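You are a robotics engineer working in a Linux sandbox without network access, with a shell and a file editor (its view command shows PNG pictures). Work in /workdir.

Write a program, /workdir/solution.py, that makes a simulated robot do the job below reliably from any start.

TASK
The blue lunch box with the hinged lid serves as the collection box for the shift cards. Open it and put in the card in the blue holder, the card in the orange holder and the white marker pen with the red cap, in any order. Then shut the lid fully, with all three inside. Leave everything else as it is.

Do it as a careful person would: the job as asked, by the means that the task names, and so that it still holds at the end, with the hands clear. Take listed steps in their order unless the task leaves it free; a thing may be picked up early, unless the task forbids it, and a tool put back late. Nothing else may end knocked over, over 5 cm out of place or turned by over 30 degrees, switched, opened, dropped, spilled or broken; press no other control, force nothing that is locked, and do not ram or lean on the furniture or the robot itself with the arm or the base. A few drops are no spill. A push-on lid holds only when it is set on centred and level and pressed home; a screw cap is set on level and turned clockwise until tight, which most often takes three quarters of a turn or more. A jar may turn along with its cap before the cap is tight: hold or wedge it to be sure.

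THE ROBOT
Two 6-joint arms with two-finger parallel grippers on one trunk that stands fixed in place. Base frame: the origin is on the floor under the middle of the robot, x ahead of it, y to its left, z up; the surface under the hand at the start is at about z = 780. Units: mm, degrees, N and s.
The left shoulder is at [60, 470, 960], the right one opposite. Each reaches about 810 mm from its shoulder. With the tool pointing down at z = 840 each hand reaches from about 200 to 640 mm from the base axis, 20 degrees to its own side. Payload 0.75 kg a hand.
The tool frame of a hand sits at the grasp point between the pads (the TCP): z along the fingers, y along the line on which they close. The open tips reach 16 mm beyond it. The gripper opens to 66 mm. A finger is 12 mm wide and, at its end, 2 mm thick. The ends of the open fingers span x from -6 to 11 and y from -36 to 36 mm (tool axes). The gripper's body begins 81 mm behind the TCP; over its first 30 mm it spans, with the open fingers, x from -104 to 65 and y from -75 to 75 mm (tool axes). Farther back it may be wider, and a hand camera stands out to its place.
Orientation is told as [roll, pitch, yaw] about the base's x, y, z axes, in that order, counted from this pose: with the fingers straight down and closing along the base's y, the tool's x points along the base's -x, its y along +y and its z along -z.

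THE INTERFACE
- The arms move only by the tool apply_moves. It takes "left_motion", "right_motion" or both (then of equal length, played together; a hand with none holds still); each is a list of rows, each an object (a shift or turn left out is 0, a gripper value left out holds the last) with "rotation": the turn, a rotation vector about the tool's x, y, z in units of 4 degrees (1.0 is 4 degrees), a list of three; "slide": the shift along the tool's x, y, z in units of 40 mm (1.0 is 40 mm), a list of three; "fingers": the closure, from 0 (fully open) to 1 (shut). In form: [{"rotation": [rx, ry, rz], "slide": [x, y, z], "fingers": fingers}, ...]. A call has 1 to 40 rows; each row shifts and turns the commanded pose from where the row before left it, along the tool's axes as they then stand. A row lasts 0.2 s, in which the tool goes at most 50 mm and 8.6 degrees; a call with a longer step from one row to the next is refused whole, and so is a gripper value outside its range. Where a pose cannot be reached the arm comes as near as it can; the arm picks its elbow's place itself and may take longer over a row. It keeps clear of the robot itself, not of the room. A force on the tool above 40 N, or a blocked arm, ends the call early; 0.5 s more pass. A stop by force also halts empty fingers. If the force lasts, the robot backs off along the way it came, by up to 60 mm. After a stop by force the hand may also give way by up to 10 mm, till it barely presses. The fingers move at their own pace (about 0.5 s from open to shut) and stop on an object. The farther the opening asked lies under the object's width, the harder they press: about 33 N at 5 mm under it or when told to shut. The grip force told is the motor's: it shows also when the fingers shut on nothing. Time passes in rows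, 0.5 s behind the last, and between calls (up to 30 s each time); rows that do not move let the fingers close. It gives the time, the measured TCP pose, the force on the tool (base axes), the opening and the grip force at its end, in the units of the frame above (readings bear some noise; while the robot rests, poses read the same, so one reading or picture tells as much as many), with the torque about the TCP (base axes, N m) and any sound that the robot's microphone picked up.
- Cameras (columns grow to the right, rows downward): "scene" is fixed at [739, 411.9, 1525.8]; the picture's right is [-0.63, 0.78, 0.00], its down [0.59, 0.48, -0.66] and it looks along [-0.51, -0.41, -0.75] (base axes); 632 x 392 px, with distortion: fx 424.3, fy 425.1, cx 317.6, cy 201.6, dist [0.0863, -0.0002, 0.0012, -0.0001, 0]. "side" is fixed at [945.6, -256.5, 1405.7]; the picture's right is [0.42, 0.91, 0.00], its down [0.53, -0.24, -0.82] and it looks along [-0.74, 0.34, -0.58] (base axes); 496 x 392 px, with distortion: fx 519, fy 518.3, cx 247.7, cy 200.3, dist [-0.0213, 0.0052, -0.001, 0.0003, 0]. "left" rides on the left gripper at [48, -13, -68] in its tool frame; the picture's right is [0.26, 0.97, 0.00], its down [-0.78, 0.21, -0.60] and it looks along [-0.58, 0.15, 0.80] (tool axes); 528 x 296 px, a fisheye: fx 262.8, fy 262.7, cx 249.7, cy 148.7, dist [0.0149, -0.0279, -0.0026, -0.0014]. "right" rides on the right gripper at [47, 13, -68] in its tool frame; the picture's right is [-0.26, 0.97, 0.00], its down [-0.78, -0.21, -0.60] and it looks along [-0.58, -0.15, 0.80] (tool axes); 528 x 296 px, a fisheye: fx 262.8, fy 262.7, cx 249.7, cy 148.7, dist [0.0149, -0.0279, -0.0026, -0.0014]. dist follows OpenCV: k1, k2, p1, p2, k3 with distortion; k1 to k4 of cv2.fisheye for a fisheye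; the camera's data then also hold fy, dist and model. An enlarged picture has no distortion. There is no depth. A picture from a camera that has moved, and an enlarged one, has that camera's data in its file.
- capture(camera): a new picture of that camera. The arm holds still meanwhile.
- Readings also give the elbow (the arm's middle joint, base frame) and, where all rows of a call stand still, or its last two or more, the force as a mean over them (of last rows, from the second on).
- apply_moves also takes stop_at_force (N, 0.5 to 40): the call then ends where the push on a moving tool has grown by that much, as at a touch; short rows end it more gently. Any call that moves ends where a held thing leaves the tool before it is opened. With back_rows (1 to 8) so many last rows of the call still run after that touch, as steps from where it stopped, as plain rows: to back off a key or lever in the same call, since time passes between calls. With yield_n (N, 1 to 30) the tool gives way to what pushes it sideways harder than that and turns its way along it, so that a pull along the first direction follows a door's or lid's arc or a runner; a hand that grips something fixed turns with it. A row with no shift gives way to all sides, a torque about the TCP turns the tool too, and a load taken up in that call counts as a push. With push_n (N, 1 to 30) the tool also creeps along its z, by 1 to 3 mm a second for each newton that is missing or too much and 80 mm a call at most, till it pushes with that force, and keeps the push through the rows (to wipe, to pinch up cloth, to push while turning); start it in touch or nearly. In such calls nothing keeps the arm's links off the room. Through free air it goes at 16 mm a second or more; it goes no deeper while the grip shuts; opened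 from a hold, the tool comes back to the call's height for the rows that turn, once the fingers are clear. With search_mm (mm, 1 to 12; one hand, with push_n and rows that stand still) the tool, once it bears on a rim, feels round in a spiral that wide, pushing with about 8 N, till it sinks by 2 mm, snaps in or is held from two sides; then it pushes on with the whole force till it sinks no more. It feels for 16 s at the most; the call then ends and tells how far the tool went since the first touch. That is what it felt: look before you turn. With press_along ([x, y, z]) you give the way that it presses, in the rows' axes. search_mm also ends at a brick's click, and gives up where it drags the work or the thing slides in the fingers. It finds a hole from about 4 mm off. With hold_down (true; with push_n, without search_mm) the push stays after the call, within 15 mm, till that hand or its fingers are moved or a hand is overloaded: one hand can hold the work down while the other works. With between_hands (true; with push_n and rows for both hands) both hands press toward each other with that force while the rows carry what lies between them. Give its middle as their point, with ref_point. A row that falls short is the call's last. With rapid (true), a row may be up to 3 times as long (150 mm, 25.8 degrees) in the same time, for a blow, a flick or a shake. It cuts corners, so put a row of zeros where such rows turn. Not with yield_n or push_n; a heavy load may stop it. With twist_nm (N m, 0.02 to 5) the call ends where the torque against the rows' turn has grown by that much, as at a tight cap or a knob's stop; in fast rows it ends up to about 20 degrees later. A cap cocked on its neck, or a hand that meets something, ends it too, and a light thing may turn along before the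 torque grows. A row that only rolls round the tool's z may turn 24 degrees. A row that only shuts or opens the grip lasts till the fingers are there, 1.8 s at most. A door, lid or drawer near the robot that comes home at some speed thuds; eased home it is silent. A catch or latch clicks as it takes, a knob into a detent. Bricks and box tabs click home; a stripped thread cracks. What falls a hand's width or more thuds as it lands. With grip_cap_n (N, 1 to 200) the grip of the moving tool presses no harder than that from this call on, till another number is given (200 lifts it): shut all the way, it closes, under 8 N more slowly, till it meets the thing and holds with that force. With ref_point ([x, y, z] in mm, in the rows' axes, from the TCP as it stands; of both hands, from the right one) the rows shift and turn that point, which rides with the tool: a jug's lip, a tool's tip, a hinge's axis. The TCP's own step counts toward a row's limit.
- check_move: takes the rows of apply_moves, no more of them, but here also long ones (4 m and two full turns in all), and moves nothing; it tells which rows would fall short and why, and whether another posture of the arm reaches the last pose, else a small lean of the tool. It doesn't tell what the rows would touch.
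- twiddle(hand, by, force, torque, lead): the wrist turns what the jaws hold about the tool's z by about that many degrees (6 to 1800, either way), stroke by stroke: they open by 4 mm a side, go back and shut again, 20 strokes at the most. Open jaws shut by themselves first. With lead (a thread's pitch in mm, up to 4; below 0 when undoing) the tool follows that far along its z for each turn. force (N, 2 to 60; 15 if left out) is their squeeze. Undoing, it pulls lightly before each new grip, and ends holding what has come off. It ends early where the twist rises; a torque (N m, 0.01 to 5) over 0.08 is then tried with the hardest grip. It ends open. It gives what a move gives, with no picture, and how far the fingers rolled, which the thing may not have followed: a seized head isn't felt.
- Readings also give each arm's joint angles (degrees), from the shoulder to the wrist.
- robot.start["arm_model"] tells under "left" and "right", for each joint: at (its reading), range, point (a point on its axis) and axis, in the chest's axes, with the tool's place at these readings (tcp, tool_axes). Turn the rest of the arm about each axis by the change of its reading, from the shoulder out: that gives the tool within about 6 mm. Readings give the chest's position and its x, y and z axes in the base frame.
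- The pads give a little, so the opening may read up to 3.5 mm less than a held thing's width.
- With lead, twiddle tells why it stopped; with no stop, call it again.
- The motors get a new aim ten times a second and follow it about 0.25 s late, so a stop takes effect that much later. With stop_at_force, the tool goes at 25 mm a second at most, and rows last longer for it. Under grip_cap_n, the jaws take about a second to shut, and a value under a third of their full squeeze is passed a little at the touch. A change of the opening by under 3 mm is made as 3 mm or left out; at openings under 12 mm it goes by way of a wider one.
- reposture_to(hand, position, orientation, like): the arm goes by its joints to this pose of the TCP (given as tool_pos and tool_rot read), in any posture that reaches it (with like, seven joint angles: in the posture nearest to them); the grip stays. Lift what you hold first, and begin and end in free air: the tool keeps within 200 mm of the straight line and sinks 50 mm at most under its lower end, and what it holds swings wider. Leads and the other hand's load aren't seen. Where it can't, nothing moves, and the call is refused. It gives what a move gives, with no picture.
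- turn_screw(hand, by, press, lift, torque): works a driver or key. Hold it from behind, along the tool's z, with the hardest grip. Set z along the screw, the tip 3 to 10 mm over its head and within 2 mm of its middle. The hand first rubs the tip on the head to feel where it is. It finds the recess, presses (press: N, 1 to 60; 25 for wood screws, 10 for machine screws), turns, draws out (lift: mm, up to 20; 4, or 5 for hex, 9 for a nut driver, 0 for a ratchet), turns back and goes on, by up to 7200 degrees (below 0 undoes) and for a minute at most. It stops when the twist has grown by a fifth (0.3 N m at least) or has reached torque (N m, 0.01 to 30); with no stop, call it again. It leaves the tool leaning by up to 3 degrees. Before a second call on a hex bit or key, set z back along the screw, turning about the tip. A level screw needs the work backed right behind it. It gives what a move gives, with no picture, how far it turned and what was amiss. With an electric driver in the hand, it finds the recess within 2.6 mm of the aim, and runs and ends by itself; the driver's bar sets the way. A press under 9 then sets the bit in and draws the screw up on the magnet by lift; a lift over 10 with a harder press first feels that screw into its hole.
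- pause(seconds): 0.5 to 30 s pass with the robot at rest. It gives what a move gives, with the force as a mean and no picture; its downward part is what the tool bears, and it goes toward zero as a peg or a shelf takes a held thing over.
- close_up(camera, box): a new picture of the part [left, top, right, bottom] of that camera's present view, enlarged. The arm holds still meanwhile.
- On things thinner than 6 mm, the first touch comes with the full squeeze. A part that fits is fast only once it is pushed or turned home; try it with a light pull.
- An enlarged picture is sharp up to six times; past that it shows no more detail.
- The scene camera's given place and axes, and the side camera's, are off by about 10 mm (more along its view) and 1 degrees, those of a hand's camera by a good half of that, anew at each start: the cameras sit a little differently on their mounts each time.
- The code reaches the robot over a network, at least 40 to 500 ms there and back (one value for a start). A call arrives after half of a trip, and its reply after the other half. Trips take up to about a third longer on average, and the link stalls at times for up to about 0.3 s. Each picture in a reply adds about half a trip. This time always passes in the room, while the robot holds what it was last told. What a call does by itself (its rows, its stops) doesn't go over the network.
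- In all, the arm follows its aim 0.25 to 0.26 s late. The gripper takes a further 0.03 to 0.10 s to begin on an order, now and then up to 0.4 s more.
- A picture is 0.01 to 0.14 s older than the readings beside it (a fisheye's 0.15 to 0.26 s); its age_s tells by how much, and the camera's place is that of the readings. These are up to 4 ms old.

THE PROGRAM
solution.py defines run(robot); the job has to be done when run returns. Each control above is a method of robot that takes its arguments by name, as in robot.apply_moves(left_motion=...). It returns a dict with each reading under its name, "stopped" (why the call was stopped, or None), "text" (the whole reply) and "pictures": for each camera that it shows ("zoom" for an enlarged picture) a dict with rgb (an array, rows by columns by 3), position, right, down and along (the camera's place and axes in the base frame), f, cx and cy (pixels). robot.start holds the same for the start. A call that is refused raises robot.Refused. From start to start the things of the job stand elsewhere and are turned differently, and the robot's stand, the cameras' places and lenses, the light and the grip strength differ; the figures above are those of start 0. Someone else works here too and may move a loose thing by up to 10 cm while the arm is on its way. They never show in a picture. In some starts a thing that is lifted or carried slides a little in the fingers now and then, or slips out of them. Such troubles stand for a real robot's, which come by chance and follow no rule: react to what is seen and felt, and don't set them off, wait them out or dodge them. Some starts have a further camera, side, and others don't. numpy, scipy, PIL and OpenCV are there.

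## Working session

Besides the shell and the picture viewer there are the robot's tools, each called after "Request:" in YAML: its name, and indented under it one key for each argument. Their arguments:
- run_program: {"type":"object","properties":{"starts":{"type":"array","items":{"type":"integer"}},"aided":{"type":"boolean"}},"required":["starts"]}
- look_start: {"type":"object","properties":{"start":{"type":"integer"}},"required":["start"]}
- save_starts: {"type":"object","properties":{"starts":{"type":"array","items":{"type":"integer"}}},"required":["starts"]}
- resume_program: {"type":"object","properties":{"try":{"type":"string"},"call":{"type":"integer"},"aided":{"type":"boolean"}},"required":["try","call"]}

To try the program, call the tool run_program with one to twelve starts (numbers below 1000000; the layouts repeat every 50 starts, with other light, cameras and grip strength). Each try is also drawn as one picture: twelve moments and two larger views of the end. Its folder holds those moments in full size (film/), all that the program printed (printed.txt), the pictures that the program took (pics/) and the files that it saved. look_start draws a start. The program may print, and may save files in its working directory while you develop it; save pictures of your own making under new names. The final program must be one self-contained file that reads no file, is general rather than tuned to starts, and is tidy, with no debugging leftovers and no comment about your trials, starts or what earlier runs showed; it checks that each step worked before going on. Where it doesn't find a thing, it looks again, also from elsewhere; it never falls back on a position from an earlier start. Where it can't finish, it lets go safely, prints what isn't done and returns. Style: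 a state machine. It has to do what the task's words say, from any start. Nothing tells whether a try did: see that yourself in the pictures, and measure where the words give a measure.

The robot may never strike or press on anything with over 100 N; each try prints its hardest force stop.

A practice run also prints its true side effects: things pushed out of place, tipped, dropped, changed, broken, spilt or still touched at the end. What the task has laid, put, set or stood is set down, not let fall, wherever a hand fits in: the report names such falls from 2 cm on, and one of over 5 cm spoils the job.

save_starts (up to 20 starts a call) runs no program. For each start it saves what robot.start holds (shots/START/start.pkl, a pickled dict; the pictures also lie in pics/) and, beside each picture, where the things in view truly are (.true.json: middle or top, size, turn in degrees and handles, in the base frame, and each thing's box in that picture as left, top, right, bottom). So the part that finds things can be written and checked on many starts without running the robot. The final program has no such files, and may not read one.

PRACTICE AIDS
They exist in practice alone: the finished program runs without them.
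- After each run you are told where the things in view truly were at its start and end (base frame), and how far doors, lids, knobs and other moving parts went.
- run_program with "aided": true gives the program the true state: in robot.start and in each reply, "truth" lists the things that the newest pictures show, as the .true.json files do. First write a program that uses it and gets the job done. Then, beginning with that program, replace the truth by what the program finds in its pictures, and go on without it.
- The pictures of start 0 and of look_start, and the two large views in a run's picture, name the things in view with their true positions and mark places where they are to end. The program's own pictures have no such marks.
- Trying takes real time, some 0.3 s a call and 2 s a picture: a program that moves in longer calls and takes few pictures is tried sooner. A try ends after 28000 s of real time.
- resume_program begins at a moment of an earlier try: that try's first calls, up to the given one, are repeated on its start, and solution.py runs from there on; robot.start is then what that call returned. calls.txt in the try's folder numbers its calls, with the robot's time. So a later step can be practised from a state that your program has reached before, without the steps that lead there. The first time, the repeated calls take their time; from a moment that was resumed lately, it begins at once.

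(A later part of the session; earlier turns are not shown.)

```bash
cd /workdir; cat src/p3_shapes.py
```

```text
# ---------------------------------------------------------------- shapes and finding them

class Shape:
    """What a thing looks like, in its own frame (origin on the table under its middle).

    patches: (colour, convex part), painted in order, for the coarse search.
    contours: (convex parts, contrast map, inner colour, outer colour), for the edge fit.
    """

    def __init__(self, patches, contours, level, period):
        self.patches, self.contours, self.level, self.period = patches, contours, level, period

    def parts(self, place):
        return [on_table(place, part) for _, part in self.patches]


def card_shape(colour, contrast, face_up=True):
    holder, label = cuboid((-43, 43), (-27, 27), (0.4, 5.6)), cuboid((-36, 36), (-20, 20), (6,))
    patches, contours = [(colour, holder)], [([holder], contrast, colour, 'table')]
    if face_up:
        patches.append(('white', label))
        contours.append(([label], 'whiteness', 'white', colour))
    return Shape(patches, contours, 5, 180)


def pen_shape():
    barrel, cap = rod(0, (-67.5, 21), 8.2, (0, 8.6)), rod(0, (21, 66.5), 9, (0, 9))
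    return Shape([('white', barrel), ('red', cap)], [([barrel, cap], 'paleness', 'pen', 'table')], 9, 360)


# The box's own x axis points to the side with the lip.
HINGE = np.array([-71.0, 0.0, 44.0])
LID_OPEN = 105.0
LIP, LIP_RADIUS = np.array([71.5, 0.0, 51.0]), 3.5
BOX_FLOOR, BOX_RIM, BOX_TOP = 4.0, 43.0, 67.0


def with_lid(points, angle):
    """Points on the shut lid, after it has swung up by this angle."""
    return (np.asarray(points, float) - HINGE) @ turn(1, -angle).T + HINGE


def box_shape(lid_angle):
    body = np.vstack([rounded_ring(63, 99, 23, 0), rounded_ring(69, 105, 25, BOX_RIM)])
    lid = np.vstack([rounded_ring(69, 105, 25, 44), rounded_ring(66.5, 102.5, 24, 63.5), rounded_ring(60, 96, 22, BOX_TOP)])
    lip = rod(1, (-33, 33), LIP_RADIUS, LIP[::2])
    parts = [body, with_lid(lid, lid_angle), with_lid(lip, lid_angle)]
    return Shape([('blue', part) for part in parts], [(parts, 'blueness', 'blue', 'not blue')], 35, 360 if lid_angle else 180)


ITEMS = {'blue card': card_shape('blue', 'blueness'), 'orange card': card_shape('orange', 'redness'), 'pen': pen_shape()}
BACKS = {'blue card': card_shape('blue', 'blueness', False), 'orange card': card_shape('orange', 'redness', False)}
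BACKS_IN_BOX = {**BACKS, 'blue card': card_shape('vivid blue', 'blueness', False)}
SHUT_BOX, OPEN_BOX = box_shape(0), box_shape(LID_OPEN)
SIZE = {'blue card': (86, 54, 6), 'orange card': (86, 54, 6), 'pen': (135, 18, 18), 'box': (142, 210, BOX_TOP)}
HALF = {name: np.array(size[:2]) / 2 for name, size in SIZE.items()}


def plane_grid(centre, radius, cell, level):
    steps = np.arange(-(radius // cell), radius // cell + 1) * cell
    x, y = np.meshgrid(centre[0] + steps, centre[1] + steps)
    return np.dstack([x, y, np.full(x.shape, TABLE + level)])


def search(view, shape, centre, radius, yaws=None, surround='table', cell=3.0):
    """The score (0 to 1) and place of the best match of a shape within a radius of a point."""
    yaws = np.arange(0, shape.period, 7.5) if yaws is None else yaws
    outlines = [[view.cast(part, TABLE + shape.level)[:, :2] - centre[:2] for part in shape.parts([*centre[:2], yaw])]
                for yaw in yaws]
    half = int(min(max(np.abs(np.vstack(outline)).max() for outline in outlines), 330) / cell) + 7
    grid = plane_grid(centre, radius + half * cell, cell, shape.level)
    pixels = view.project(grid)
    known = sample(view.seen * (1 - view.maps['dark']), pixels)
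    colours = list(dict.fromkeys(colour for colour, _ in shape.patches))
    evidence = [sample(view.maps[colour], pixels) * known + 0.3 * (1 - known) for colour in colours]
    if len(colours) > 1:
        evidence[0] = cv2.dilate(evidence[0], np.ones((2, 2)))
    around = sample(view.maps[surround], pixels) * known + 0.6 * (1 - known)
    within = norm(grid[half:-half, half:-half, :2] - centre[:2]) <= radius
    best = (0.0, np.array([*centre[:2], yaws[0]]))
    for yaw, outline in zip(yaws, outlines):
        template = np.zeros((2 * half + 1, 2 * half + 1), np.uint8)
        for (colour, _), corners in zip(shape.patches, outline):
            hull = cv2.convexHull(np.round(16 * (corners / cell + half)).astype(np.int32))
            cv2.fillConvexPoly(template, hull, colours.index(colour) + 1, shift=4)
        distance = cv2.distanceTransform((template == 0).astype(np.uint8), cv2.DIST_L2, 3) * cell
        masks = [template == index + 1 for index in range(len(colours))] + [(distance > 2) & (distance < 13)]
        score = within.astype(np.float32)
        for image, mask in zip(evidence + [around], masks):
            score *= cv2.matchTemplate(image, np.float32(mask / max(mask.sum(), 1)), cv2.TM_CCORR)
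        row, column = np.unravel_index(score.argmax(), score.shape)
        if score[row, column] > best[0]:
            best = (float(score[row, column]), np.array([*grid[row + half, column + half, :2], yaw]))
    return best


class Fit:
    """A shape fitted to its edges in a view, together with the view's own error in height and tilt.

    The camera truly stands `lift` higher than told and is turned by `tilt` about its pivot.
    `support` is the share of the visible outline that lies on an edge in the picture.
    """

    def __init__(self, view, shape, place, slack=14.0, doubt=(40, 40, 20)):
        self.view, self.guess = copy.copy(view), np.array(place, float)
        spread = np.array([*doubt, view.doubt[0], view.doubt[0], view.doubt[1]])
        per_mm = view.focal[0] / norm(on_table(place, [0, 0, shape.level]) - view.position)
        reach = max(slack * per_mm, 5)
        x = np.zeros(6)
        for reach in np.maximum(reach * np.array([1, 1, 0.6, 0.35, 0.2, 0.1]), 2.5).round():
            points, found, normals, weights = self.match(shape, x, reach, max(3.0, 1.5 / per_mm))
            x, error, self.deviation = least_squares(
                lambda x: ((view.project(self.as_seen(x, points)) - found) * normals).sum(1), x, weights, spread, reach / 3)
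        self.place, self.tilt, self.lift = self.guess + x[:3], from_rotvec([x[3], x[4], 0]), x[5]
        self.x = x
        visible = sample(view.seen, view.project(self.as_seen(x, points)))
        self.support = float(np.mean(weights * (np.abs(error) < 1 + 0.7 * per_mm)) / max(visible.mean(), 0.4))

    def as_seen(self, x, points):
        """Where the thing's own points appear to lie, to the uncorrected camera."""
        offsets = on_table(self.guess + x[:3], points) - x[5] * Z - self.view.pivot
        return self.view.pivot + offsets @ from_rotvec([x[3], x[4], 0])

    def match(self, shape, x, reach, spacing):
        origin, *axes = self.as_seen(x, np.vstack([np.zeros(3), np.eye(3)]))
        matches = []
        for parts, *maps in shape.contours:
            points, directions = self.view.outline([self.as_seen(x, part) for part in parts], spacing)
            edges = self.view.edges(points, directions, reach, *(self.view.maps[name] for name in maps))
            matches.append(((points - origin) @ (np.array(axes) - origin).T, *edges))
        return [np.concatenate(column) for column in zip(*matches)]


def find(view, shape, centre, radius, yaws=None, cell=3.0):
    """The shape's Fit within a radius of a point, or None if the view doesn't show it there."""
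    score, place = search(view, shape, centre, radius, yaws, cell=cell)
    if score < 0.22:
        return None
    fit = Fit(view, shape, place)
    fit.score = score
    return fit


def best_fit(fits):
    return max((fit for fit in fits if fit is not None), key=lambda fit: fit.score * fit.support, default=None)


def find_lunch_box(view, shape, centre, radius, yaws, support=0.0):
    """The same for the box, given a least support: its best coarse matches are refined and compared."""
    matches = sorted((search(view, shape, centre, radius, [yaw], cell=6) for yaw in yaws), key=lambda match: -match[0])
    fits = []
    for score, place in matches[:5]:
        fit = find(view, shape, place, 24, place[2] + np.arange(-8, 9, 4), cell=4) if score > 0.8 * matches[0][0] else None
        if fit is not None and fit.support > support:
            fits.append(fit)
            if fit.support > 0.85:
                break
    return best_fit(fits)


def find_gauge(views):
    """The score and the place of the height gauge: a dark base with a white anvil, and a head over it."""
    marks = [('dark', rounded_ring(70, 80, 20, 30)[::2] - 20 * Y), ('dark', rounded_ring(48, 48, 48, 30)[::3]),
             ('white', rounded_ring(22, 22, 22, 31)[::3]), ('dark', cuboid((-32, 0, 32), (-5, 15), (180, 250)))]
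    grid = plane_grid((680, -100), 320, 8, 0).reshape(-1, 1, 3)
    score = sum(sample((view.maps[colour] - 0.5) * view.seen, view.project(grid + points)).mean(1)
                for view in views for colour, points in marks)
    return score.max(), grid[score.argmax(), 0] * [1, 1, 0]


def rim_points(inset):
    """Points all round the box at the height of its rim, this far inside it, in the box's frame."""
    ring = rounded_ring(69 - inset, 105 - inset, 25 - inset, BOX_RIM)
    counts = np.tile([2] * 6 + [40], 4)
    return np.vstack([steps_to(start, end, count) for start, end, count in zip(ring, np.roll(ring, -1, 0), counts)])


def rim_cover(fit):
    """The middle of the stretch of the fitted box's rim that something lies across, in the box's frame, or None."""
    points = fit.as_seen(fit.x, np.array([rim_points(inset) for inset in range(-2, 11, 2)]))
    covered = (fit.view.shows('not blue', points) - fit.view.shows('dark', points)).min(0) > 0.6
    return rim_points(0)[covered].mean(0) if covered.sum() > 1 else None


def front_evidence(fit):
    """Above zero if the lip is on the fitted box's +x side and the hinges on its -x side."""
    view = fit.view
    shade = np.log(cv2.GaussianBlur(view.rgb[..., 2].astype(np.float32), (0, 0), 0.6) + 10)
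    usable = (1 - view.maps['dark']) * (1 - view.maps['white']) * (1 - view.maps['red']) * view.seen

    def step(side, depth, heights, lighter, darker):
        """How much lighter one stretch of a long wall is than its neighbour, on both halves of the wall."""
        steps = []
        for half in (1, -1):
            stretches = [cuboid([side * depth], half * np.linspace(*span, 6), heights) for span in (lighter, darker)]
            pixels = view.project(fit.as_seen(fit.x, np.array(stretches)))
            if sample(usable, pixels).mean(1).min() > 0.7:
                steps.append(np.subtract(*sample(shade, pixels).mean(1)))
        return np.clip(np.mean(steps), -0.3, 0.3) if steps else 0.0

    def lip_like(side):
        lip = step(side, 73, (51, 52.5, 54), (10, 28), (42, 60))
        plate = step(side, 70.5, (30, 33, 36), (28, 35), (12, 22))
        hinge = step(side, 72.5, (41, 43, 45), (43, 60), (28, 34))
        return lip + plate - hinge

    return lip_like(1) - lip_like(-1)


# ---------------------------------------------------------------- the hand and its camera

OPEN_WIDTH = 66.0
TIP = np.array([4.2, 0.0, 16.0])


def finger_corners(side, width, back):
    """The four corners of a finger's section, `back` mm behind its tip, in tool axes."""
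    outer = width / 2 + 0.3 + min(0.46 * back, 27.5)
    inner = width / 2 + 0.08 * back
    return cuboid((-0.9 - min(0.34 * back, 25), 9.3 + min(0.22 * back, 20)), (side * inner, side * outer), (16 - back,))


def finger_parts(width):
    return [np.vstack([finger_corners(side, width, back) for back in backs])
            for side in (1, -1) for backs in ((0, 30), (30, 58))]


def finger_edges():
    """The straight edges of the open fingers that the hand camera sees: points and directions."""
    points, directions = [], []
    for side in (1, -1):
        near, far = np.array([9.3, side * 33.16, 16]), np.array([-0.95, side * 33.0, 16])
        ridge, pad = np.array([0.198, side * 0.451, -1]), np.array([-0.331, side * 0.083, -1])
        for start, end, count in ((near + 24 * ridge, near + ridge, 14),
                                  (0.8 * near + 0.2 * far, 0.2 * near + 0.8 * far, 6),
                                  (far + 1.5 * pad, far + 30 * pad, 14)):
            points.append(np.linspace(start, end, count))
            directions.append(np.tile(-side * unit(end - start), (count, 1)))
    return np.vstack(points), np.vstack(directions)


def calibrate_mount(view):
    """Corrects a hand camera's place (given in tool axes) by the open fingers that it shows.

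    Returns the share of the fingers' edges that was found.
    """
    points, directions = finger_edges()
    pixels, dark = view.project(points), view.maps['dark']
    tangents = unit(view.project(points + 0.2 * directions) - pixels)
    across = 5 * np.column_stack([tangents[:, 1], -tangents[:, 0]])
    shifts = cuboid(np.arange(-18, 19, 2), np.arange(-16, 17, 2), np.arange(-24, 25, 3))
    pixels = view.project(points[::2] - shifts[:, None])
    scores = (sample(dark, pixels - across[::2]) * (1 - sample(dark, pixels + across[::2]))).mean(1)
    x = np.concatenate([shifts[scores.argmax()], np.zeros(3)])

    def as_seen(x):
        return (points - view.position - x[:3]) @ from_rotvec(x[3:]) + view.position

    for reach in (12, 7, 4, 3):
        found, normals, weights = view.edges(as_seen(x), directions, reach, view.maps['darkness'], dark, 1 - dark)
        x, error, _ = least_squares(lambda x: ((view.project(as_seen(x)) - found) * normals).sum(1),
                                    x, weights, np.array([5, 5, 7, 0.5, 0.5, 0.5]), reach / 3)
    view.position, view.axes = view.position + x[:3], from_rotvec(x[3:]) @ view.axes
    return float(np.mean(weights * (np.abs(error) < 1.5)))
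```

```bash
cd /workdir; cat src/p4_room.py
```

```text
# ---------------------------------------------------------------- the room, and what a pose costs in it

HOPELESS = 50.0
CLUTTER = 25.0
PARK = {hand: np.array([170.0, 260.0 * SIDE[hand], 1060.0]) for hand in HANDS}
PALM = np.vstack([cuboid((-30, 36), np.linspace(-75, 75, 7), (-68, -96)),
                  cuboid((-104, -67), (-25, 25), (-85, -130)),
                  cuboid((65,), (-35, 0, 35), (-68, -92))])
NO_POINTS = np.zeros((0, 3))
BENCH, BENCH_RADIUS = np.array([480.0, 40.0]), 460


def finger_points(width):
    return np.vstack([finger_corners(side, width, back) for side in (1, -1) for back in (0, 14, 28, 42, 58)])


def within(place, half, points):
    return (np.abs(in_place(place, points)[..., :2]) < half).all(-1)


def footprint(name, place):
    return on_table(place, cuboid(*np.linspace(-HALF[name], HALF[name], 15).T, (0,)))


def penalty(value, good, bad):
    """0 where a value is good, 1 where it is bad, and rising steeply beyond."""
    return np.maximum((value - good) / (bad - good), 0) ** 3


class Block:
    """An obstacle: a cuboid with rounded upright edges or, if hollow, the wall around such a cuboid.

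    `gaps` holds a good and a bad distance from it.
    """

    def __init__(self, place, xs, ys, zs, gaps, corner=0.0, lid_angle=0.0, hollow=False):
        self.centre = on_table(place, with_lid(np.mean([xs, ys, zs], axis=1), lid_angle)).astype(np.float32)
        self.axes = (turn(2, place[2]) @ turn(1, -lid_angle)).astype(np.float32)
        self.half = np.ptp([xs, ys, zs], axis=1) / 2
        self.gaps, self.corner, self.hollow = gaps, corner, hollow

    def cost(self, points, radii=0.0):
        x, y, z = (np.abs((points - self.centre) @ axis) - float(half) for axis, half in zip(self.axes.T, self.half))
        side = self.outside(x + self.corner, y + self.corner) - self.corner
        gap = self.outside(-side if self.hollow else side, z)
        return penalty((gap - radii).min(-1), *self.gaps)

    def hides(self, eyes, points):
        """Whether the lines of sight cross this block, taken as a flat plate."""
        eyes, points = (eyes - self.centre) @ self.axes, (points - self.centre) @ self.axes
        share = eyes[..., 2] / (eyes[..., 2] - points[..., 2] + 1e-6)
        crossing = eyes + share[..., None] * (points - eyes)
        return (share > 0) & (share < 1) & (np.abs(crossing[..., :2]) < self.half[:2] + 15).all(-1)

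    @staticmethod
    def outside(a, b):
        """The signed distance from the quadrant a <= 0, b <= 0."""
        return np.sqrt(np.maximum(a, 0) ** 2 + np.maximum(b, 0) ** 2) + np.minimum(np.maximum(a, b), 0)


def body_block(box, gaps=(14, 2)):
    return Block(box, (-70, 70), (-105, 105), (-50, BOX_RIM), gaps, corner=25)


def wall_block(box):
    return Block(box, (-62, 62), (-98, 98), (-50, BOX_RIM), (16, 1), corner=24, hollow=True)


def lid_block(box, angle, gaps=(20, 4)):
    return Block(box, (-70, 73), (-105, 105), (44, BOX_TOP), gaps, corner=25, lid_angle=angle)


def posture_cost(joints):
    slack = np.minimum(joints - JOINT_LOW, JOINT_HIGH - joints)
    limits = penalty(slack, np.array([10, 5, 44, 12, 12, 12]), np.array([2, 0.5, 23, 3, 3, 3])).sum(-1)
    return np.where(slack.min(-1) < 0, HOPELESS, limits + penalty(joints[..., 4], 30, 12))


def pose_cost(hand, position, axes, blocks, points, margin=0.0):
    """How awkward or tight each of many poses is: 0 is easy, 1 is barely possible.

    `points` are those of the fingers and of what they hold, in tool axes.
    """
    size = np.broadcast_shapes(position.shape[:-1], axes.shape[:-2])
    position, axes = np.broadcast_to(position, size + (3,)).reshape(-1, 3), np.broadcast_to(axes, size + (3, 3)).reshape(-1, 3, 3)
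    joints = inverse(hand, position, axes)
    cost = posture_cost(joints)
    local = np.vstack([PALM, points])
    radii = np.concatenate([np.zeros(len(local)), np.full(9, 36)]).astype(np.float32) + np.float32(margin)
    reachable = np.flatnonzero(cost < 8)
    for rows in np.array_split(reachable, len(reachable) // 2000 + 1):
        _, _, elbow, wrist = forward(hand, joints[rows])
        links = [np.linspace(position[rows] - 125 * axes[rows, :, 2], wrist, 3, axis=1), np.linspace(wrist, elbow, 7, axis=1)[:, 1:]]
        body = np.concatenate([position[rows, None] + local @ np.swapaxes(axes[rows], 1, 2), *links], 1).astype(np.float32)
        cost[rows] += penalty(body[:, :len(PALM), 2].min(1) - TABLE, CLUTTER + 12, CLUTTER - 4)
        cost[rows] += sum(block.cost(body, radii) for block in blocks)
    cost[cost >= 8] = HOPELESS
    return cost.reshape(size)


class Scene:
    """What is known of the bench. Places are (x, y, yaw)."""

    def __init__(self):
        self.box = None
        self.lid_open = False
        self.gauge = None
        self.loose = {}
        self.stowed = {}
        self.covered, self.depths = NO_POINTS, None

    def loading(self, box):
        """The same scene with the box standing open at a given place."""
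        scene = copy.copy(self)
        scene.box, scene.lid_open = box, True
        return scene

    def fixtures(self, hand):
        """The robot's own plate, the parked other hand and the height gauge."""
        blocks = [Block((0, 0, 0), (-300, 188), (-620, 620), (-100, 55), (20, 3)),
                  Block(PARK[hand] * [1, -1, 0], (-90, 110), (-200, 200) + SIDE[hand] * np.array([-115, -115]), (255, 620), (40, 5))]
        if self.gauge is not None:
            blocks += [Block(self.gauge, (-90, 90), (-135, 75), (-50, 31), (18, 0)),
                       Block(self.gauge, (-42, 42), (-110, 36), (150, 315), (50, 15)),
                       Block(self.gauge, (-15, 15), (-110, 10), (0, 150), (45, 12))]
        return blocks

    def blocks(self, hand):
        return self.fixtures(hand) + [body_block(self.box), lid_block(self.box, LID_OPEN * self.lid_open)]

    def box_shape(self):
        return OPEN_BOX if self.lid_open else SHUT_BOX

    def map_bench(self, views):
        """Notes the points where no view shows bare bench, other than at the box and the loose things."""
        grid = plane_grid(BENCH, BENCH_RADIUS, 5, 0)
        masks = [cv2.medianBlur(np.uint8(view.shows('table', grid) < 0.4), 3) for view in views]
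        covered = np.all([cv2.dilate(mask, np.ones((3, 3))) for mask in masks], axis=0)
        covered &= ~within(self.box, HALF['box'] + 30, grid)
        for name, place in self.loose.items():
            covered &= ~within(place, HALF[name] + 18, grid)
        self.covered = grid[covered]
        outer, inner = (5 * cv2.distanceTransform(np.uint8(mask), cv2.DIST_L2, 3) for mask in (~covered, covered))
        self.depths = outer - inner

    def fall_cost(self, points):
        """How bad it is to lose a thing over these points: the nearer to clutter or the bench's edge, the worse."""
        cells = (points[..., :2] - BENCH + BENCH_RADIUS) / 5
        return penalty(sample(self.depths, cells.reshape(-1, cells.shape[-2], 2)).reshape(cells.shape[:-1]), 70, -10)

    def obstacles(self, but=()):
        """Points of all that lies on the bench, but for some named things."""
        places = {name: place for name, place in {**self.loose, 'box': self.box}.items() if name not in but}
        return np.vstack([self.covered] + [footprint(name, place) for name, place in places.items()])
```

```bash
cd /workdir; cat src/p5_plans.py
```

```text
# ---------------------------------------------------------------- planning

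EASY, FEASIBLE = 0.8, 3.0
CARRY_HEIGHT, CROSSING_HEIGHT = 44.0, BOX_RIM + 11

# A grip is (tilt about the closing axis, shift along the thing, roll about its length).
# A rake takes the thing off the rim: (start inside the rim, depth below it, length).
Handling = namedtuple('Handling', 'opening press grips rake')
CARD = Handling(OPEN_WIDTH, 2.5, cuboid(np.arange(-30, 31, 10), (-22, 0, 22), (0,)), (20, 15, 20))
PEN = Handling(35.0, 0.8, cuboid(np.arange(-45, 46, 15), (0,), np.arange(-30, 31, 10)), (-35, -7, 40))
HANDLING = {'blue card': CARD, 'orange card': CARD, 'pen': PEN}

# How to take a thing from its place to a spot, which is either in the box or on the bench.
Fetch = namedtuple('Fetch', 'cost name hand place grip spot into_box')
# A run of tool poses, planned for the thing `name` at `place`; the second one is the last in free air.
Stroke = namedtuple('Stroke', 'cost name hand place width positions axes')
Lookout = namedtuple('Lookout', 'cost hand position axes')


def cheapest(plans):
    return min(plans, key=lambda plan: plan.cost)


def argmin(costs):
    return np.unravel_index(costs.argmin(), costs.shape)


def flips(place):
    return place + np.array([[0, 0, 0], [0, 0, 180]])


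def grip_poses(name, places, grips, level=0.0):
    """Tool poses, by place and grip, with the lowest fingertip corner at a level over the bench."""
    places, grips = np.reshape(places, (-1, 1, 3)), np.reshape(grips, (-1, 3))
    heading = turn(2, places[..., 2])
    axes = heading @ (turn(0, grips[:, 2]) @ turn(1, grips[:, 0]) @ DOWN)
    tips = cuboid((-5.1, 5.1), np.array([-0.5, 0.5]) * SIZE[name][1], (0,))
    rise = -(tips @ axes[..., 2, :, None]).min((-1, -2)) + np.reshape(level, (-1, 1))
    middle = places * [1, 1, 0] + TABLE * Z + heading[..., 0] * grips[:, 1:2]
    return middle + rise[..., None] * Z - axes @ TIP, axes


def grip_pose(name, place, level, grip):
    position, axes = grip_poses(name, place, grip, level)
    return position[0, 0], axes[0, 0]


def item_points(name, places, level=0.0):
    length, width, height = SIZE[name]
    corners = cuboid(np.linspace(-length / 2, length / 2, 5), (-width / 2, width / 2), (0, height))
    places = np.reshape(places, (-1, 1, 3))
    return corners @ turn(2, -places[:, 0, 2]) + places * [1, 1, 0] + (TABLE + np.reshape(level, (-1, 1, 1))) * Z


def bench_costs(hand, name, places, grips, blocks):
    """The cost, by place and grip, of taking a thing from the bench or of setting it down there."""
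    position, axes = grip_poses(name, places, grips)
    fingers = finger_points(HANDLING[name].opening)
    costs = np.max([pose_cost(hand, position + height * Z, axes, blocks, fingers) for height in (0, 30, 60)], axis=0)
    return costs + np.square(grips / [70, 70, 45]).sum(1)


def landing_costs(name, places, grips, view):
    """The cost, by place and grip, of what lies where the open fingers come down."""
    position, axes = grip_poses(name, places, grips)
    spots = cuboid((-5, 4, 13), np.outer((1, -1), HANDLING[name].opening / 2 + np.array([1, 6, 11])).ravel(), (16,))
    points = (position[..., None, :] + spots @ np.swapaxes(axes, -1, -2)) * [1, 1, 0] + (TABLE + 4) * Z
    return 1.5 * (view.shows('white', points) + view.shows('red', points)).mean(-1)


def box_costs(scene, hand, name, grips):
    """Places in the open box, the level of what lies there, and the cost by place and grip."""
    inner = cuboid((-10, 0, 8, 16, 24), (-45, -22, 0, 22, 45), np.arange(0, 360, 15))
    places = np.column_stack([on_table(scene.box, inner * [1, 1, 0])[:, :2], inner[:, 2] + scene.box[2]])
    walls = wall_block(scene.box)
    fit = walls.cost(item_points(name, places, BOX_FLOOR))
    inner, places, fit = inner[fit < 1], places[fit < 1], fit[fit < 1]
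    levels = np.full(len(places), BOX_FLOOR)
    for other, place in scene.stowed.items():
        levels += SIZE[other][2] * (norm(inner[:, :2] - place[:2]) < 78)
    position, axes = grip_poses(name, places, grips, levels)
    blocks = scene.fixtures(hand) + [walls, lid_block(scene.box, LID_OPEN)]
    fingers = finger_points(min(HANDLING[name].opening, SIZE[name][1] + 14))
    costs = np.max([pose_cost(hand, position + height * Z, axes, blocks, fingers) for height in (0, 60)], axis=0)
    return places, levels, costs + (fit + 0.01 * (levels - BOX_FLOOR))[:, None]


def free_spots(scene, loading, name):
    """Places on the bench for a thing that are clear of all else, now and while the box is loaded."""
    spots = cuboid(np.arange(240, 660, 30), np.arange(-240, 360, 30), np.arange(0, 360, 30))
    obstacles = cKDTree(np.vstack([scene.obstacles([name]), footprint('box', loading.box)]))
    gaps, _ = obstacles.query(item_points(name, spots)[:, ::2], distance_upper_bound=30)
    return spots[gaps.min(1) > 28]


def pick_costs(scene, hand, name, view):
    """The cost of taking a loose thing, by flip and grip; a close view also favours its hand's present turn."""
    places, grips = flips(scene.loose[name]), HANDLING[name].grips
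    costs = bench_costs(hand, name, places, grips, scene.blocks(hand))
    if view is not None:
        _, axes = grip_poses(name, places, grips)
        change = norm(to_rotvec((axes @ view.tool_axes.T).reshape(-1, 3, 3))).reshape(costs.shape)
        costs += landing_costs(name, places, grips, view) + np.minimum(change / 50, 0.5)
    return costs


def swing_cost(first, second):
    """The cost of a long way between two sets of joint angles."""
    return np.maximum(np.abs(first - second).sum(-1) - 120, 0) / 450


def plan_fetch(loading, name, hands=HANDS, view=None):
    """The best way to take a loose thing straight into the open box."""
    plans, grips, places = [Fetch(HOPELESS, name, *[None] * 5)], HANDLING[name].grips, flips(loading.loose[name])
    for hand in hands:
        picks = pick_costs(loading, hand, name, view)
        usable = np.argsort(picks.min(0))[:25]
        if picks.min() < HOPELESS:
            spots, levels, costs = box_costs(loading, hand, name, grips[usable])
            first, second = (inverse(hand, *grip_poses(name, where, grips[usable])) for where in (places, spots))
            costs = picks[:, None, usable] + costs + swing_cost(first[:, None], second)
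            flip, spot, grip = argmin(costs)
            plans.append(Fetch(costs.min(), name, hand, places[flip], grips[usable[grip]], spots[spot], True))
    return cheapest(plans)


def onward_costs(loading, name, places):
    """The cost of taking a thing from each of these places into the open box."""
    grips = HANDLING[name].grips
    grips = grips[~grips[:, 1:].any(1)]
    both = np.vstack([places, places + [0, 0, 180]])
    costs = [bench_costs(hand, name, both, grips, loading.blocks(hand)) + box_costs(loading, hand, name, grips)[2].min(0)
             for hand in HANDS]
    return np.min(costs, axis=(0, 2)).reshape(2, -1).min(0)


def plan_relay(scene, loading, name, hands=HANDS, view=None):
    """The best way to move a loose thing to a spot from which it can go into the box."""
    plans, grips, places = [Fetch(HOPELESS, name, *[None] * 5)], HANDLING[name].grips, flips(scene.loose[name])
    spots = free_spots(scene, loading, name)
    if len(spots):
        onward = onward_costs(loading, name, spots) + norm(spots[:, :2] - places[0, :2]) / 2000 + 0.5 * scene.fall_cost(spots)
        best = np.argsort(onward)[:400]
        spots, onward = spots[best], onward[best]
        for hand in hands:
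            picks = pick_costs(scene, hand, name, view)
            usable = np.argsort(picks.min(0))[:12]
            first, second = (inverse(hand, *grip_poses(name, where, grips[usable])) for where in (places, spots))
            costs = bench_costs(hand, name, spots, grips[usable], scene.blocks(hand)) + onward[:, None]
            costs = picks[:, None, usable] + costs + swing_cost(first[:, None], second)
            flip, spot, grip = argmin(costs)
            plans.append(Fetch(costs.min(), name, hand, places[flip], grips[usable[grip]], spots[spot], False))
    return cheapest(plans)


def plan_transport(scene, arm, positions, axes, costs):
    """A level way over bare bench to one of these poses: its cost, the number of that pose, and the way's poses."""
    start = arm.position * [1, 1, 0] + positions * Z
    asides = np.vstack([np.zeros(3)] + [turn(2, np.arange(0, 360, 45)) @ X * length for length in (60, 130, 210)])
    start, via, end = np.broadcast_arrays(start[:, None], (start + positions)[:, None] / 2 + asides, positions[:, None])
    tracks = np.concatenate([np.linspace(start, via, 9, axis=2), np.linspace(via, end, 9, axis=2)[:, :, 1:]], axis=2)
    spins = to_rotvec(axes @ arm.axes.T)[:, 2:]
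    spins = np.hstack([spins, spins - np.copysign(360, spins)])
    turns = turn(2, spins[..., None] * np.linspace(-1, 0, 17)) @ axes[:, None, None]
    poses = tracks[:, :, None], turns[:, None]
    steps = pose_cost(arm.hand, *poses, scene.blocks(arm.hand), arm.points(), margin=3) + scene.fall_cost(poses[0])
    jumps = np.abs(np.diff(inverse(arm.hand, *poses), axis=3)).max((3, 4))
    lengths = norm(np.diff(tracks, axis=2)).sum(-1)[..., None] + np.abs(spins)[:, None]
    totals = 0.5 * steps.max(-1) + steps.mean(-1) + penalty(jumps, 20, 40) + lengths / 700 + np.reshape(costs, (-1, 1, 1))
    goal, aside, spin = argmin(totals)
    return totals.min(), goal, tracks[goal, aside], turns[goal, spin]


def plan_crossings(scene, arm, name, grip):
    """The best ways over the rim: their costs, the gates beside the box where they start, their places and levels."""
    places, levels, costs = box_costs(scene, arm.hand, name, grip[None])
    costs = costs[:, 0] + swing_cost(arm.joints, inverse(arm.hand, *grip_poses(name, places, grip))[:, 0])
    best = np.argsort(costs)[:80]
    places, levels, costs = places[best], levels[best], costs[best]
    ways, reach = turn(2, scene.box[2] + np.arange(-90, 91, 45)) @ X, np.arange(20, 300, 10)
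    corners = item_points(name, places)[:, None, None] + reach[:, None, None] * ways[:, None, None]
    lengths = reach[within(scene.box, HALF['box'] + 14, corners).any(-1).sum(-1)]
    positions, axes = grip_poses(name, places, grip, CROSSING_HEIGHT)
    gates = positions + lengths[..., None] * ways
    blocks = scene.fixtures(arm.hand) + [lid_block(scene.box, LID_OPEN)]
    steps = pose_cost(arm.hand, np.linspace(gates, positions, 4), axes, blocks, arm.points())
    costs = costs[:, None] + steps.max(0) + scene.fall_cost(gates) + lengths / 120 + norm(gates - arm.position) / 700
    order = np.argsort(costs, axis=0)[:4]
    row, way = order.ravel(), np.tile(np.arange(len(ways)), len(order))
    return costs[row, way], gates[row, way], axes[row, 0], places[row], levels[row]


# Where a finger can bear on the lid, in tool axes: a point at the tip, the way back from it, and the normal.
FLANKS = [((9.3, 0, 16), (0.198, 0, -1), (1, 0, 0.198)), ((-0.9, 0, 16), (-0.331, 0, -1), (-1, 0, 0.331))]
PADS = [((4.2, 33 * side, 16), (0, 0.083 * side, -1), (0, -side, -0.083)) for side in (1, -1)]
PAD_EDGES = [((flank[0][0], *pad[0][1:]), (flank[1][0], *pad[1][1:]), 0.77 * unit(np.array(flank[2])) + 0.64 * np.array(pad[2]))
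             for flank in FLANKS for pad in PADS]
SKEWS = np.arange(-60, 61, 10)


def lip_poses(box, face, angles, slopes, skews, alongs, overlaps, gaps):
    """Tool poses that lay a face of a finger under the lip of the turning lid; the arguments broadcast.

    The face rises by its slope away from the hinge and lies a gap from the lip's axis. The finger
    leans along the lip by its skew, and its tip lies an overlap below the lip.
    """
    def frame(normal, back):
        return np.stack(np.broadcast_arrays(normal, back, np.cross(normal, back)), -1)

    tip, back, normal = np.array(face, float)
    up, inward = turn(1, -slopes) @ X, turn(1, -slopes) @ Z
    skews, alongs, overlaps, gaps = (np.asarray(values)[..., None] for values in (np.radians(skews), alongs, overlaps, gaps))
    rise = np.cos(skews) * up + np.sin(skews) * Y
    axes = frame(inward, rise) @ frame(unit(normal), unit(back)).T
    lip = HINGE + turn(1, -angles) @ (LIP - HINGE) + alongs * Y
    return on_table(box, lip - gaps * inward - overlaps * rise / np.cos(skews) - axes @ tip), turn(2, box[2]) @ axes


def blend(starts, ends, shares):
    """Slopes and skews along strokes."""
    return [starts[:, [column]] + (ends - starts)[:, [column]] * shares for column in (0, 1)]


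class Opening:
    """The shut fingers lift the lid by its lip, on a sloping flank, until it falls open.

    A start is (slope, skew, place along the lip); an end is (slope, skew, the lid's last angle).
    """
    faces, width, first_steps = FLANKS, 0.0, 6
    starts = cuboid((70,), SKEWS, (-18, 0, 18))
    ends = cuboid((35, 50, 70, 95), SKEWS, (88,))

    @staticmethod
    def poses(box, face, starts, ends):
        angles = np.array([0, 0, 0, 0, 5, 12, 20, 30, 40, 50, 60, 70, 80, 88, 88.0])
        overlaps = np.array([-25, 12] + [20] * 12 + [-10])
        gaps = LIP_RADIUS + np.array([25, 20, 8] + [-5] * 11 + [15])
        slopes, skews = blend(starts, ends, ramp(angles, 15, 75))
        return angles, *lip_poses(box, face, angles, slopes, skews, starts[:, 2:], overlaps, gaps)

    @staticmethod
    def preference(starts, ends):
        return (starts[:, 1] / 100) ** 2 + np.abs(starts[:, 2]) / 200 + norm((ends - starts)[:, :2]) / 250

    @staticmethod
    def idle_parts(face):
        return PALM


class Hooking(Opening):
    """The same with the edge of one open finger, which reaches round to a lip that faces away."""
    faces, width = PAD_EDGES, OPEN_WIDTH
    starts = cuboid((72,), np.arange(-60, 61, 5), (-20, 0, 20))

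    @staticmethod
    def preference(starts, ends):
        return 0.2 + Opening.preference(starts, ends)

    @staticmethod
    def idle_parts(face):
        fingers = finger_points(OPEN_WIDTH)
        return np.vstack([PALM, fingers[fingers[:, 1] * face[0][1] < 0]])


class Shutting(Opening):
    """The open fingers stand astride the lid's edge: the rear one tips it over, the front one lets it down."""
    faces, width, first_steps = PADS, OPEN_WIDTH, 3
    starts = cuboid((45, 55, 70, 85, 100, 115), SKEWS[1:-1], (-66, -33, 0, 33, 66))
    ends = np.array([(slope, skew, last) for slope, last in ((55, 6), (70, 15), (85, 28), (100, 42)) for skew in SKEWS[1:-1]])

    @staticmethod
    def poses(box, face, starts, ends):
        pushing = np.tile([105, 105, 105, 96, 87, 78, 70.0], (len(starts), 1))
        angles = np.hstack([pushing, np.linspace(50, ends[:, 2], 5, axis=1), ends[:, 2:]])
        slopes, skews = blend(starts, ends, ramp(angles, 80, 45))
        edge = turn(1, slopes - angles) @ ([66.5, 0, 63.5] - LIP)
        overlaps, gaps = 26 - edge[..., 0], OPEN_WIDTH + 4 - np.maximum(edge[..., 2], LIP_RADIUS)
        overlaps[:, :2] -= [66, 11]
        gaps[:, :2] -= 4 + np.minimum(slopes[:, :2] / 3, 23)
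        overlaps[:, 7:], gaps[:, 7:] = [24, 22, 19, 16, 14, -22], LIP_RADIUS + np.array([0, 0, 0, 0, 0, 16])
        return angles, *lip_poses(box, face, angles, slopes, skews, starts[:, 2:], overlaps, gaps)

    @staticmethod
    def preference(starts, ends):
        steep = (np.maximum(75 - starts[:, 0], 0) / 45) ** 2
        return steep + (starts[:, 1] / 90) ** 2 + np.abs(starts[:, 2]) / 400 + norm((ends - starts)[:, :2]) / 250 + ends[:, 2] / 50


def stroke_costs(scene, box, hand, kind, face, starts, ends, steps):
    """The cost and the poses of some strokes at the lid, over their first steps."""
    angles, positions, axes = kind.poses(box, face, starts, ends)
    angles, positions, axes = np.broadcast_to(angles, positions.shape[:2])[:, :steps], positions[:, :steps], axes[:, :steps]
    costs = pose_cost(hand, positions, axes, scene.fixtures(hand), finger_points(kind.width))
    idle = positions[..., None, :] + kind.idle_parts(face) @ np.swapaxes(axes, -1, -2)
    by_shut_lid = on_table(box, (in_place(box, idle) - HINGE) @ turn(1, -angles) + HINGE)
    costs += body_block(box).cost(idle) + lid_block(box, 0, (15, 3)).cost(by_shut_lid)
    return costs.max(-1) + kind.preference(starts, ends), positions, axes


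def plan_lid(scene, box, kinds):
    """The best stroke of these kinds at the lid: the best starts are tried with every end."""
    plans = [Stroke(HOPELESS, 'box', None, box, None, None, None)]
    for hand, kind in itertools.product(HANDS, kinds):
        for face in kind.faces:
            costs = stroke_costs(scene, box, hand, kind, face, kind.starts, kind.starts * [1, 1, 0], kind.first_steps)[0]
            if costs.min() < cheapest(plans).cost:
                best = kind.starts[np.argsort(costs)[:8]]
                starts, ends = np.repeat(best, len(kind.ends), axis=0), np.tile(kind.ends, (len(best), 1))
                costs, positions, axes = stroke_costs(scene, box, hand, kind, face, starts, ends, None)
                best = costs.argmin()
                plans.append(Stroke(costs[best], 'box', hand, box, kind.width, positions[best], axes[best]))
    return cheapest(plans)


DRAG_DEPTH, DRAG_LOSS = 7.0, 11.0


def plan_fingertips(scene, name, spots, shifts, depth, costs):
    """The best stroke that presses the shut fingertips on a spot of a thing and draws it along by a shift.

    Spots, shifts and their costs broadcast.
    """
    place, fingers = (scene.box, NO_POINTS) if name == 'box' else (scene.loose[name], finger_points(0))
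    shifts = shifts * (1 + DRAG_LOSS / np.maximum(norm(shifts), 1))[..., None]
    heights, shares = np.array([45, 14, -depth, -depth, 45]), np.array([0, 0, 0, 1, 1])
    tracks = on_table(place, spots)[..., None, :] + np.outer(heights, Z) + shares[:, None] * shifts[..., None, :]
    slopes = [(18, 18), (32, 32), (32, 10), (40, 40), (40, 15)]
    turns = [(0, 0, 0)] + [(heading, *slope) for heading in range(0, 360, 30) for slope in slopes]
    heading, first, last, spin = np.array([(*option, spin) for option in turns for spin in range(0, 360, 45)]).T[..., None]
    axes = turn(2, heading) @ turn(1, first + shares * (last - first)) @ turn(2, spin) @ DOWN
    positions = tracks.reshape(-1, 1, 5, 3) - (axes @ TIP - 5 * np.abs(axes[..., 2, :1]) * Z)
    plans = []
    for hand in HANDS:
        totals = pose_cost(hand, positions, axes, scene.blocks(hand), fingers).max(-1)
        totals += ((first / 70) ** 2 + (first - last) / 100).T + np.reshape(costs, (-1, 1))
        track, lean = argmin(totals)
        plans.append(Stroke(totals[track, lean], name, hand, place, 0.0, positions[track, lean], axes[lean]))
    return cheapest(plans)


def clear_shifts(name, place, obstacles, lengths):
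    """Those shifts of a thing that meet none of the obstacles."""
    shifts = np.vstack([turn(2, np.arange(0, 360, 22.5)) @ X * length for length in lengths])
    near = obstacles[within(place, HALF[name] + max(lengths) + 10, obstacles) & ~within(place, HALF[name] + 6, obstacles)]
    hits = within(place, HALF[name] + 6, near - np.linspace(0.25 * shifts, shifts, 4)[:, :, None])
    return shifts[~hits.any((0, 2))]


def plan_card_drag(scene, loading, name):
    """The best way to slide a card to where it can be gripped, or else nearer to an arm."""
    shifts = clear_shifts(name, scene.loose[name], scene.obstacles([name]), (35, 70, 105, 140))
    if not len(shifts):
        return Stroke(HOPELESS, name, None, None, None, None, None)
    places = scene.loose[name] + shifts
    both = np.vstack([places, places + [0, 0, 180]])
    picks = np.min([bench_costs(hand, name, both, CARD.grips, scene.blocks(hand)) for hand in HANDS], axis=(0, 2))
    reach = np.min([norm((places - shoulder(hand))[:, :2]) for hand in HANDS], axis=0)
    nearer = 4 + np.maximum(reach - 520, 0) / 60
    costs = np.min([onward_costs(loading, name, places), picks.reshape(2, -1).min(0) + 1, nearer], axis=0) + norm(shifts) / 400
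    best = np.argsort(costs)[:12]
    spots = SIZE[name][2] * Z + 11 * unit(shifts[best]) @ turn(2, scene.loose[name][2])
    return plan_fingertips(scene, name, spots, shifts[best], DRAG_DEPTH, costs[best])


def plan_berth(scene):
    """Where the box should stand to be loaded: where it is, unless the work is much easier nearby."""
    def lid_cost(box):
        opening = plan_lid(scene, box, (Opening, Hooking)).cost
        return opening if opening >= HOPELESS else opening + plan_lid(scene, box, (Shutting,)).cost

    best, berth = lid_cost(scene.box), scene.box
    for shift in clear_shifts('box', scene.box, scene.covered, (28, 50, 75, 100, 125)):
        box = scene.box + shift
        crowded = sum(within(box, HALF['box'] + 35, footprint(*loose)).any() for loose in scene.loose.items())
        effort = 1.5 + norm(shift) / 150 + 0.3 * crowded
        if effort < best and (cost := effort + lid_cost(box)) < best:
            best, berth = cost, box
    return berth


def plan_retreat(scene, point):
    """A place nearby for the box, with more room between its wall and a point."""
    boxes = scene.box + np.vstack([np.zeros(3), clear_shifts('box', scene.box, scene.obstacles(['box']), (22, 35, 50))])
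    gaps = np.array([(np.abs(in_place(box, point)[:2]) - HALF['box']).max() for box in boxes])
    return boxes[np.argmax(gaps - 0.4 * norm(boxes - scene.box))]


def plan_look(scene, arm, points, position, turns, heights, share):
    """A pose over a work position from which the hand camera shows a share of these points.

    `turns` are the tool axes to choose from, the first of them being preferred.
    """
    offsets = cuboid(np.arange(-120, 121, 20), np.arange(-120, 121, 20), heights)
    positions, turns = (position + offsets)[:, None], np.reshape(turns, (-1, 3, 3))
    camera = arm.unobstructed()
    seen = sample(camera.seen, camera.project((points - positions[..., None, :]) @ turns))
    if scene.lid_open:
        seen *= ~lid_block(scene.box, LID_OPEN).hides((positions + turns @ camera.position)[..., None, :], points)
    costs = 8 * np.maximum(share - seen.mean(-1), 0) ** 2 + norm(offsets)[:, None] / 300 + norm(to_rotvec(turns @ turns[0].T)) / 80
    costs += pose_cost(arm.hand, positions, turns, scene.blocks(arm.hand), arm.points(), margin=6)
    row, column = argmin(costs)
    return Lookout(costs[row, column], arm.hand, positions[row, 0], turns[column])


def plan_route(scene, arm, position, axes):
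    """Joint angles at the corners of a clear and low route from the arm's present pose to another."""
    hand = arm.hand
    ends, turns = np.array([arm.position, position]), np.array([arm.axes, axes])
    asides = np.vstack([np.zeros(3)] + [turn(2, np.arange(0, 360, 45)) @ X * length for length in (70, 150)])
    vias = np.repeat(ends[None, None] + asides[:, None, None], 8, axis=1)
    levels = np.concatenate([[0], ends[:, 2].max() + np.array([0, 25, 55, 90, 130, 175, 225])])
    vias[..., 2] = np.maximum(vias[..., 2], levels[:, None])
    vias = vias.reshape(-1, 2, 3)
    first, last = inverse(hand, ends, turns)
    corners = np.stack(np.broadcast_arrays(first, *np.swapaxes(inverse(hand, vias, turns), 0, 1), last), 1)
    joints = np.concatenate([np.linspace(corners[:, leg], corners[:, leg + 1], count, axis=1)
                             for leg, count in enumerate((6, 20, 6))], 1)
    positions, turns = forward(hand, joints)[:2]
    blocks = (scene.blocks(hand) if scene.box is not None else scene.fixtures(hand))
    blocks.append(Block((0, 0, 0), (0, 1500), (-900, 900), (-50, CLUTTER - 12), (12, 0)))
    costs = pose_cost(hand, positions, turns, blocks, arm.points(), margin=12)
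    if arm.load is not None:
        costs += scene.fall_cost(positions)
    lengths = norm(np.diff(positions, axis=1))
    height = positions[..., 2].max(1) / (1000 if arm.load is None else 150)
    return corners[np.argmin(costs.max(1) + 3 * costs.mean(1) + lengths.sum(1) / 2000 + height)]
```

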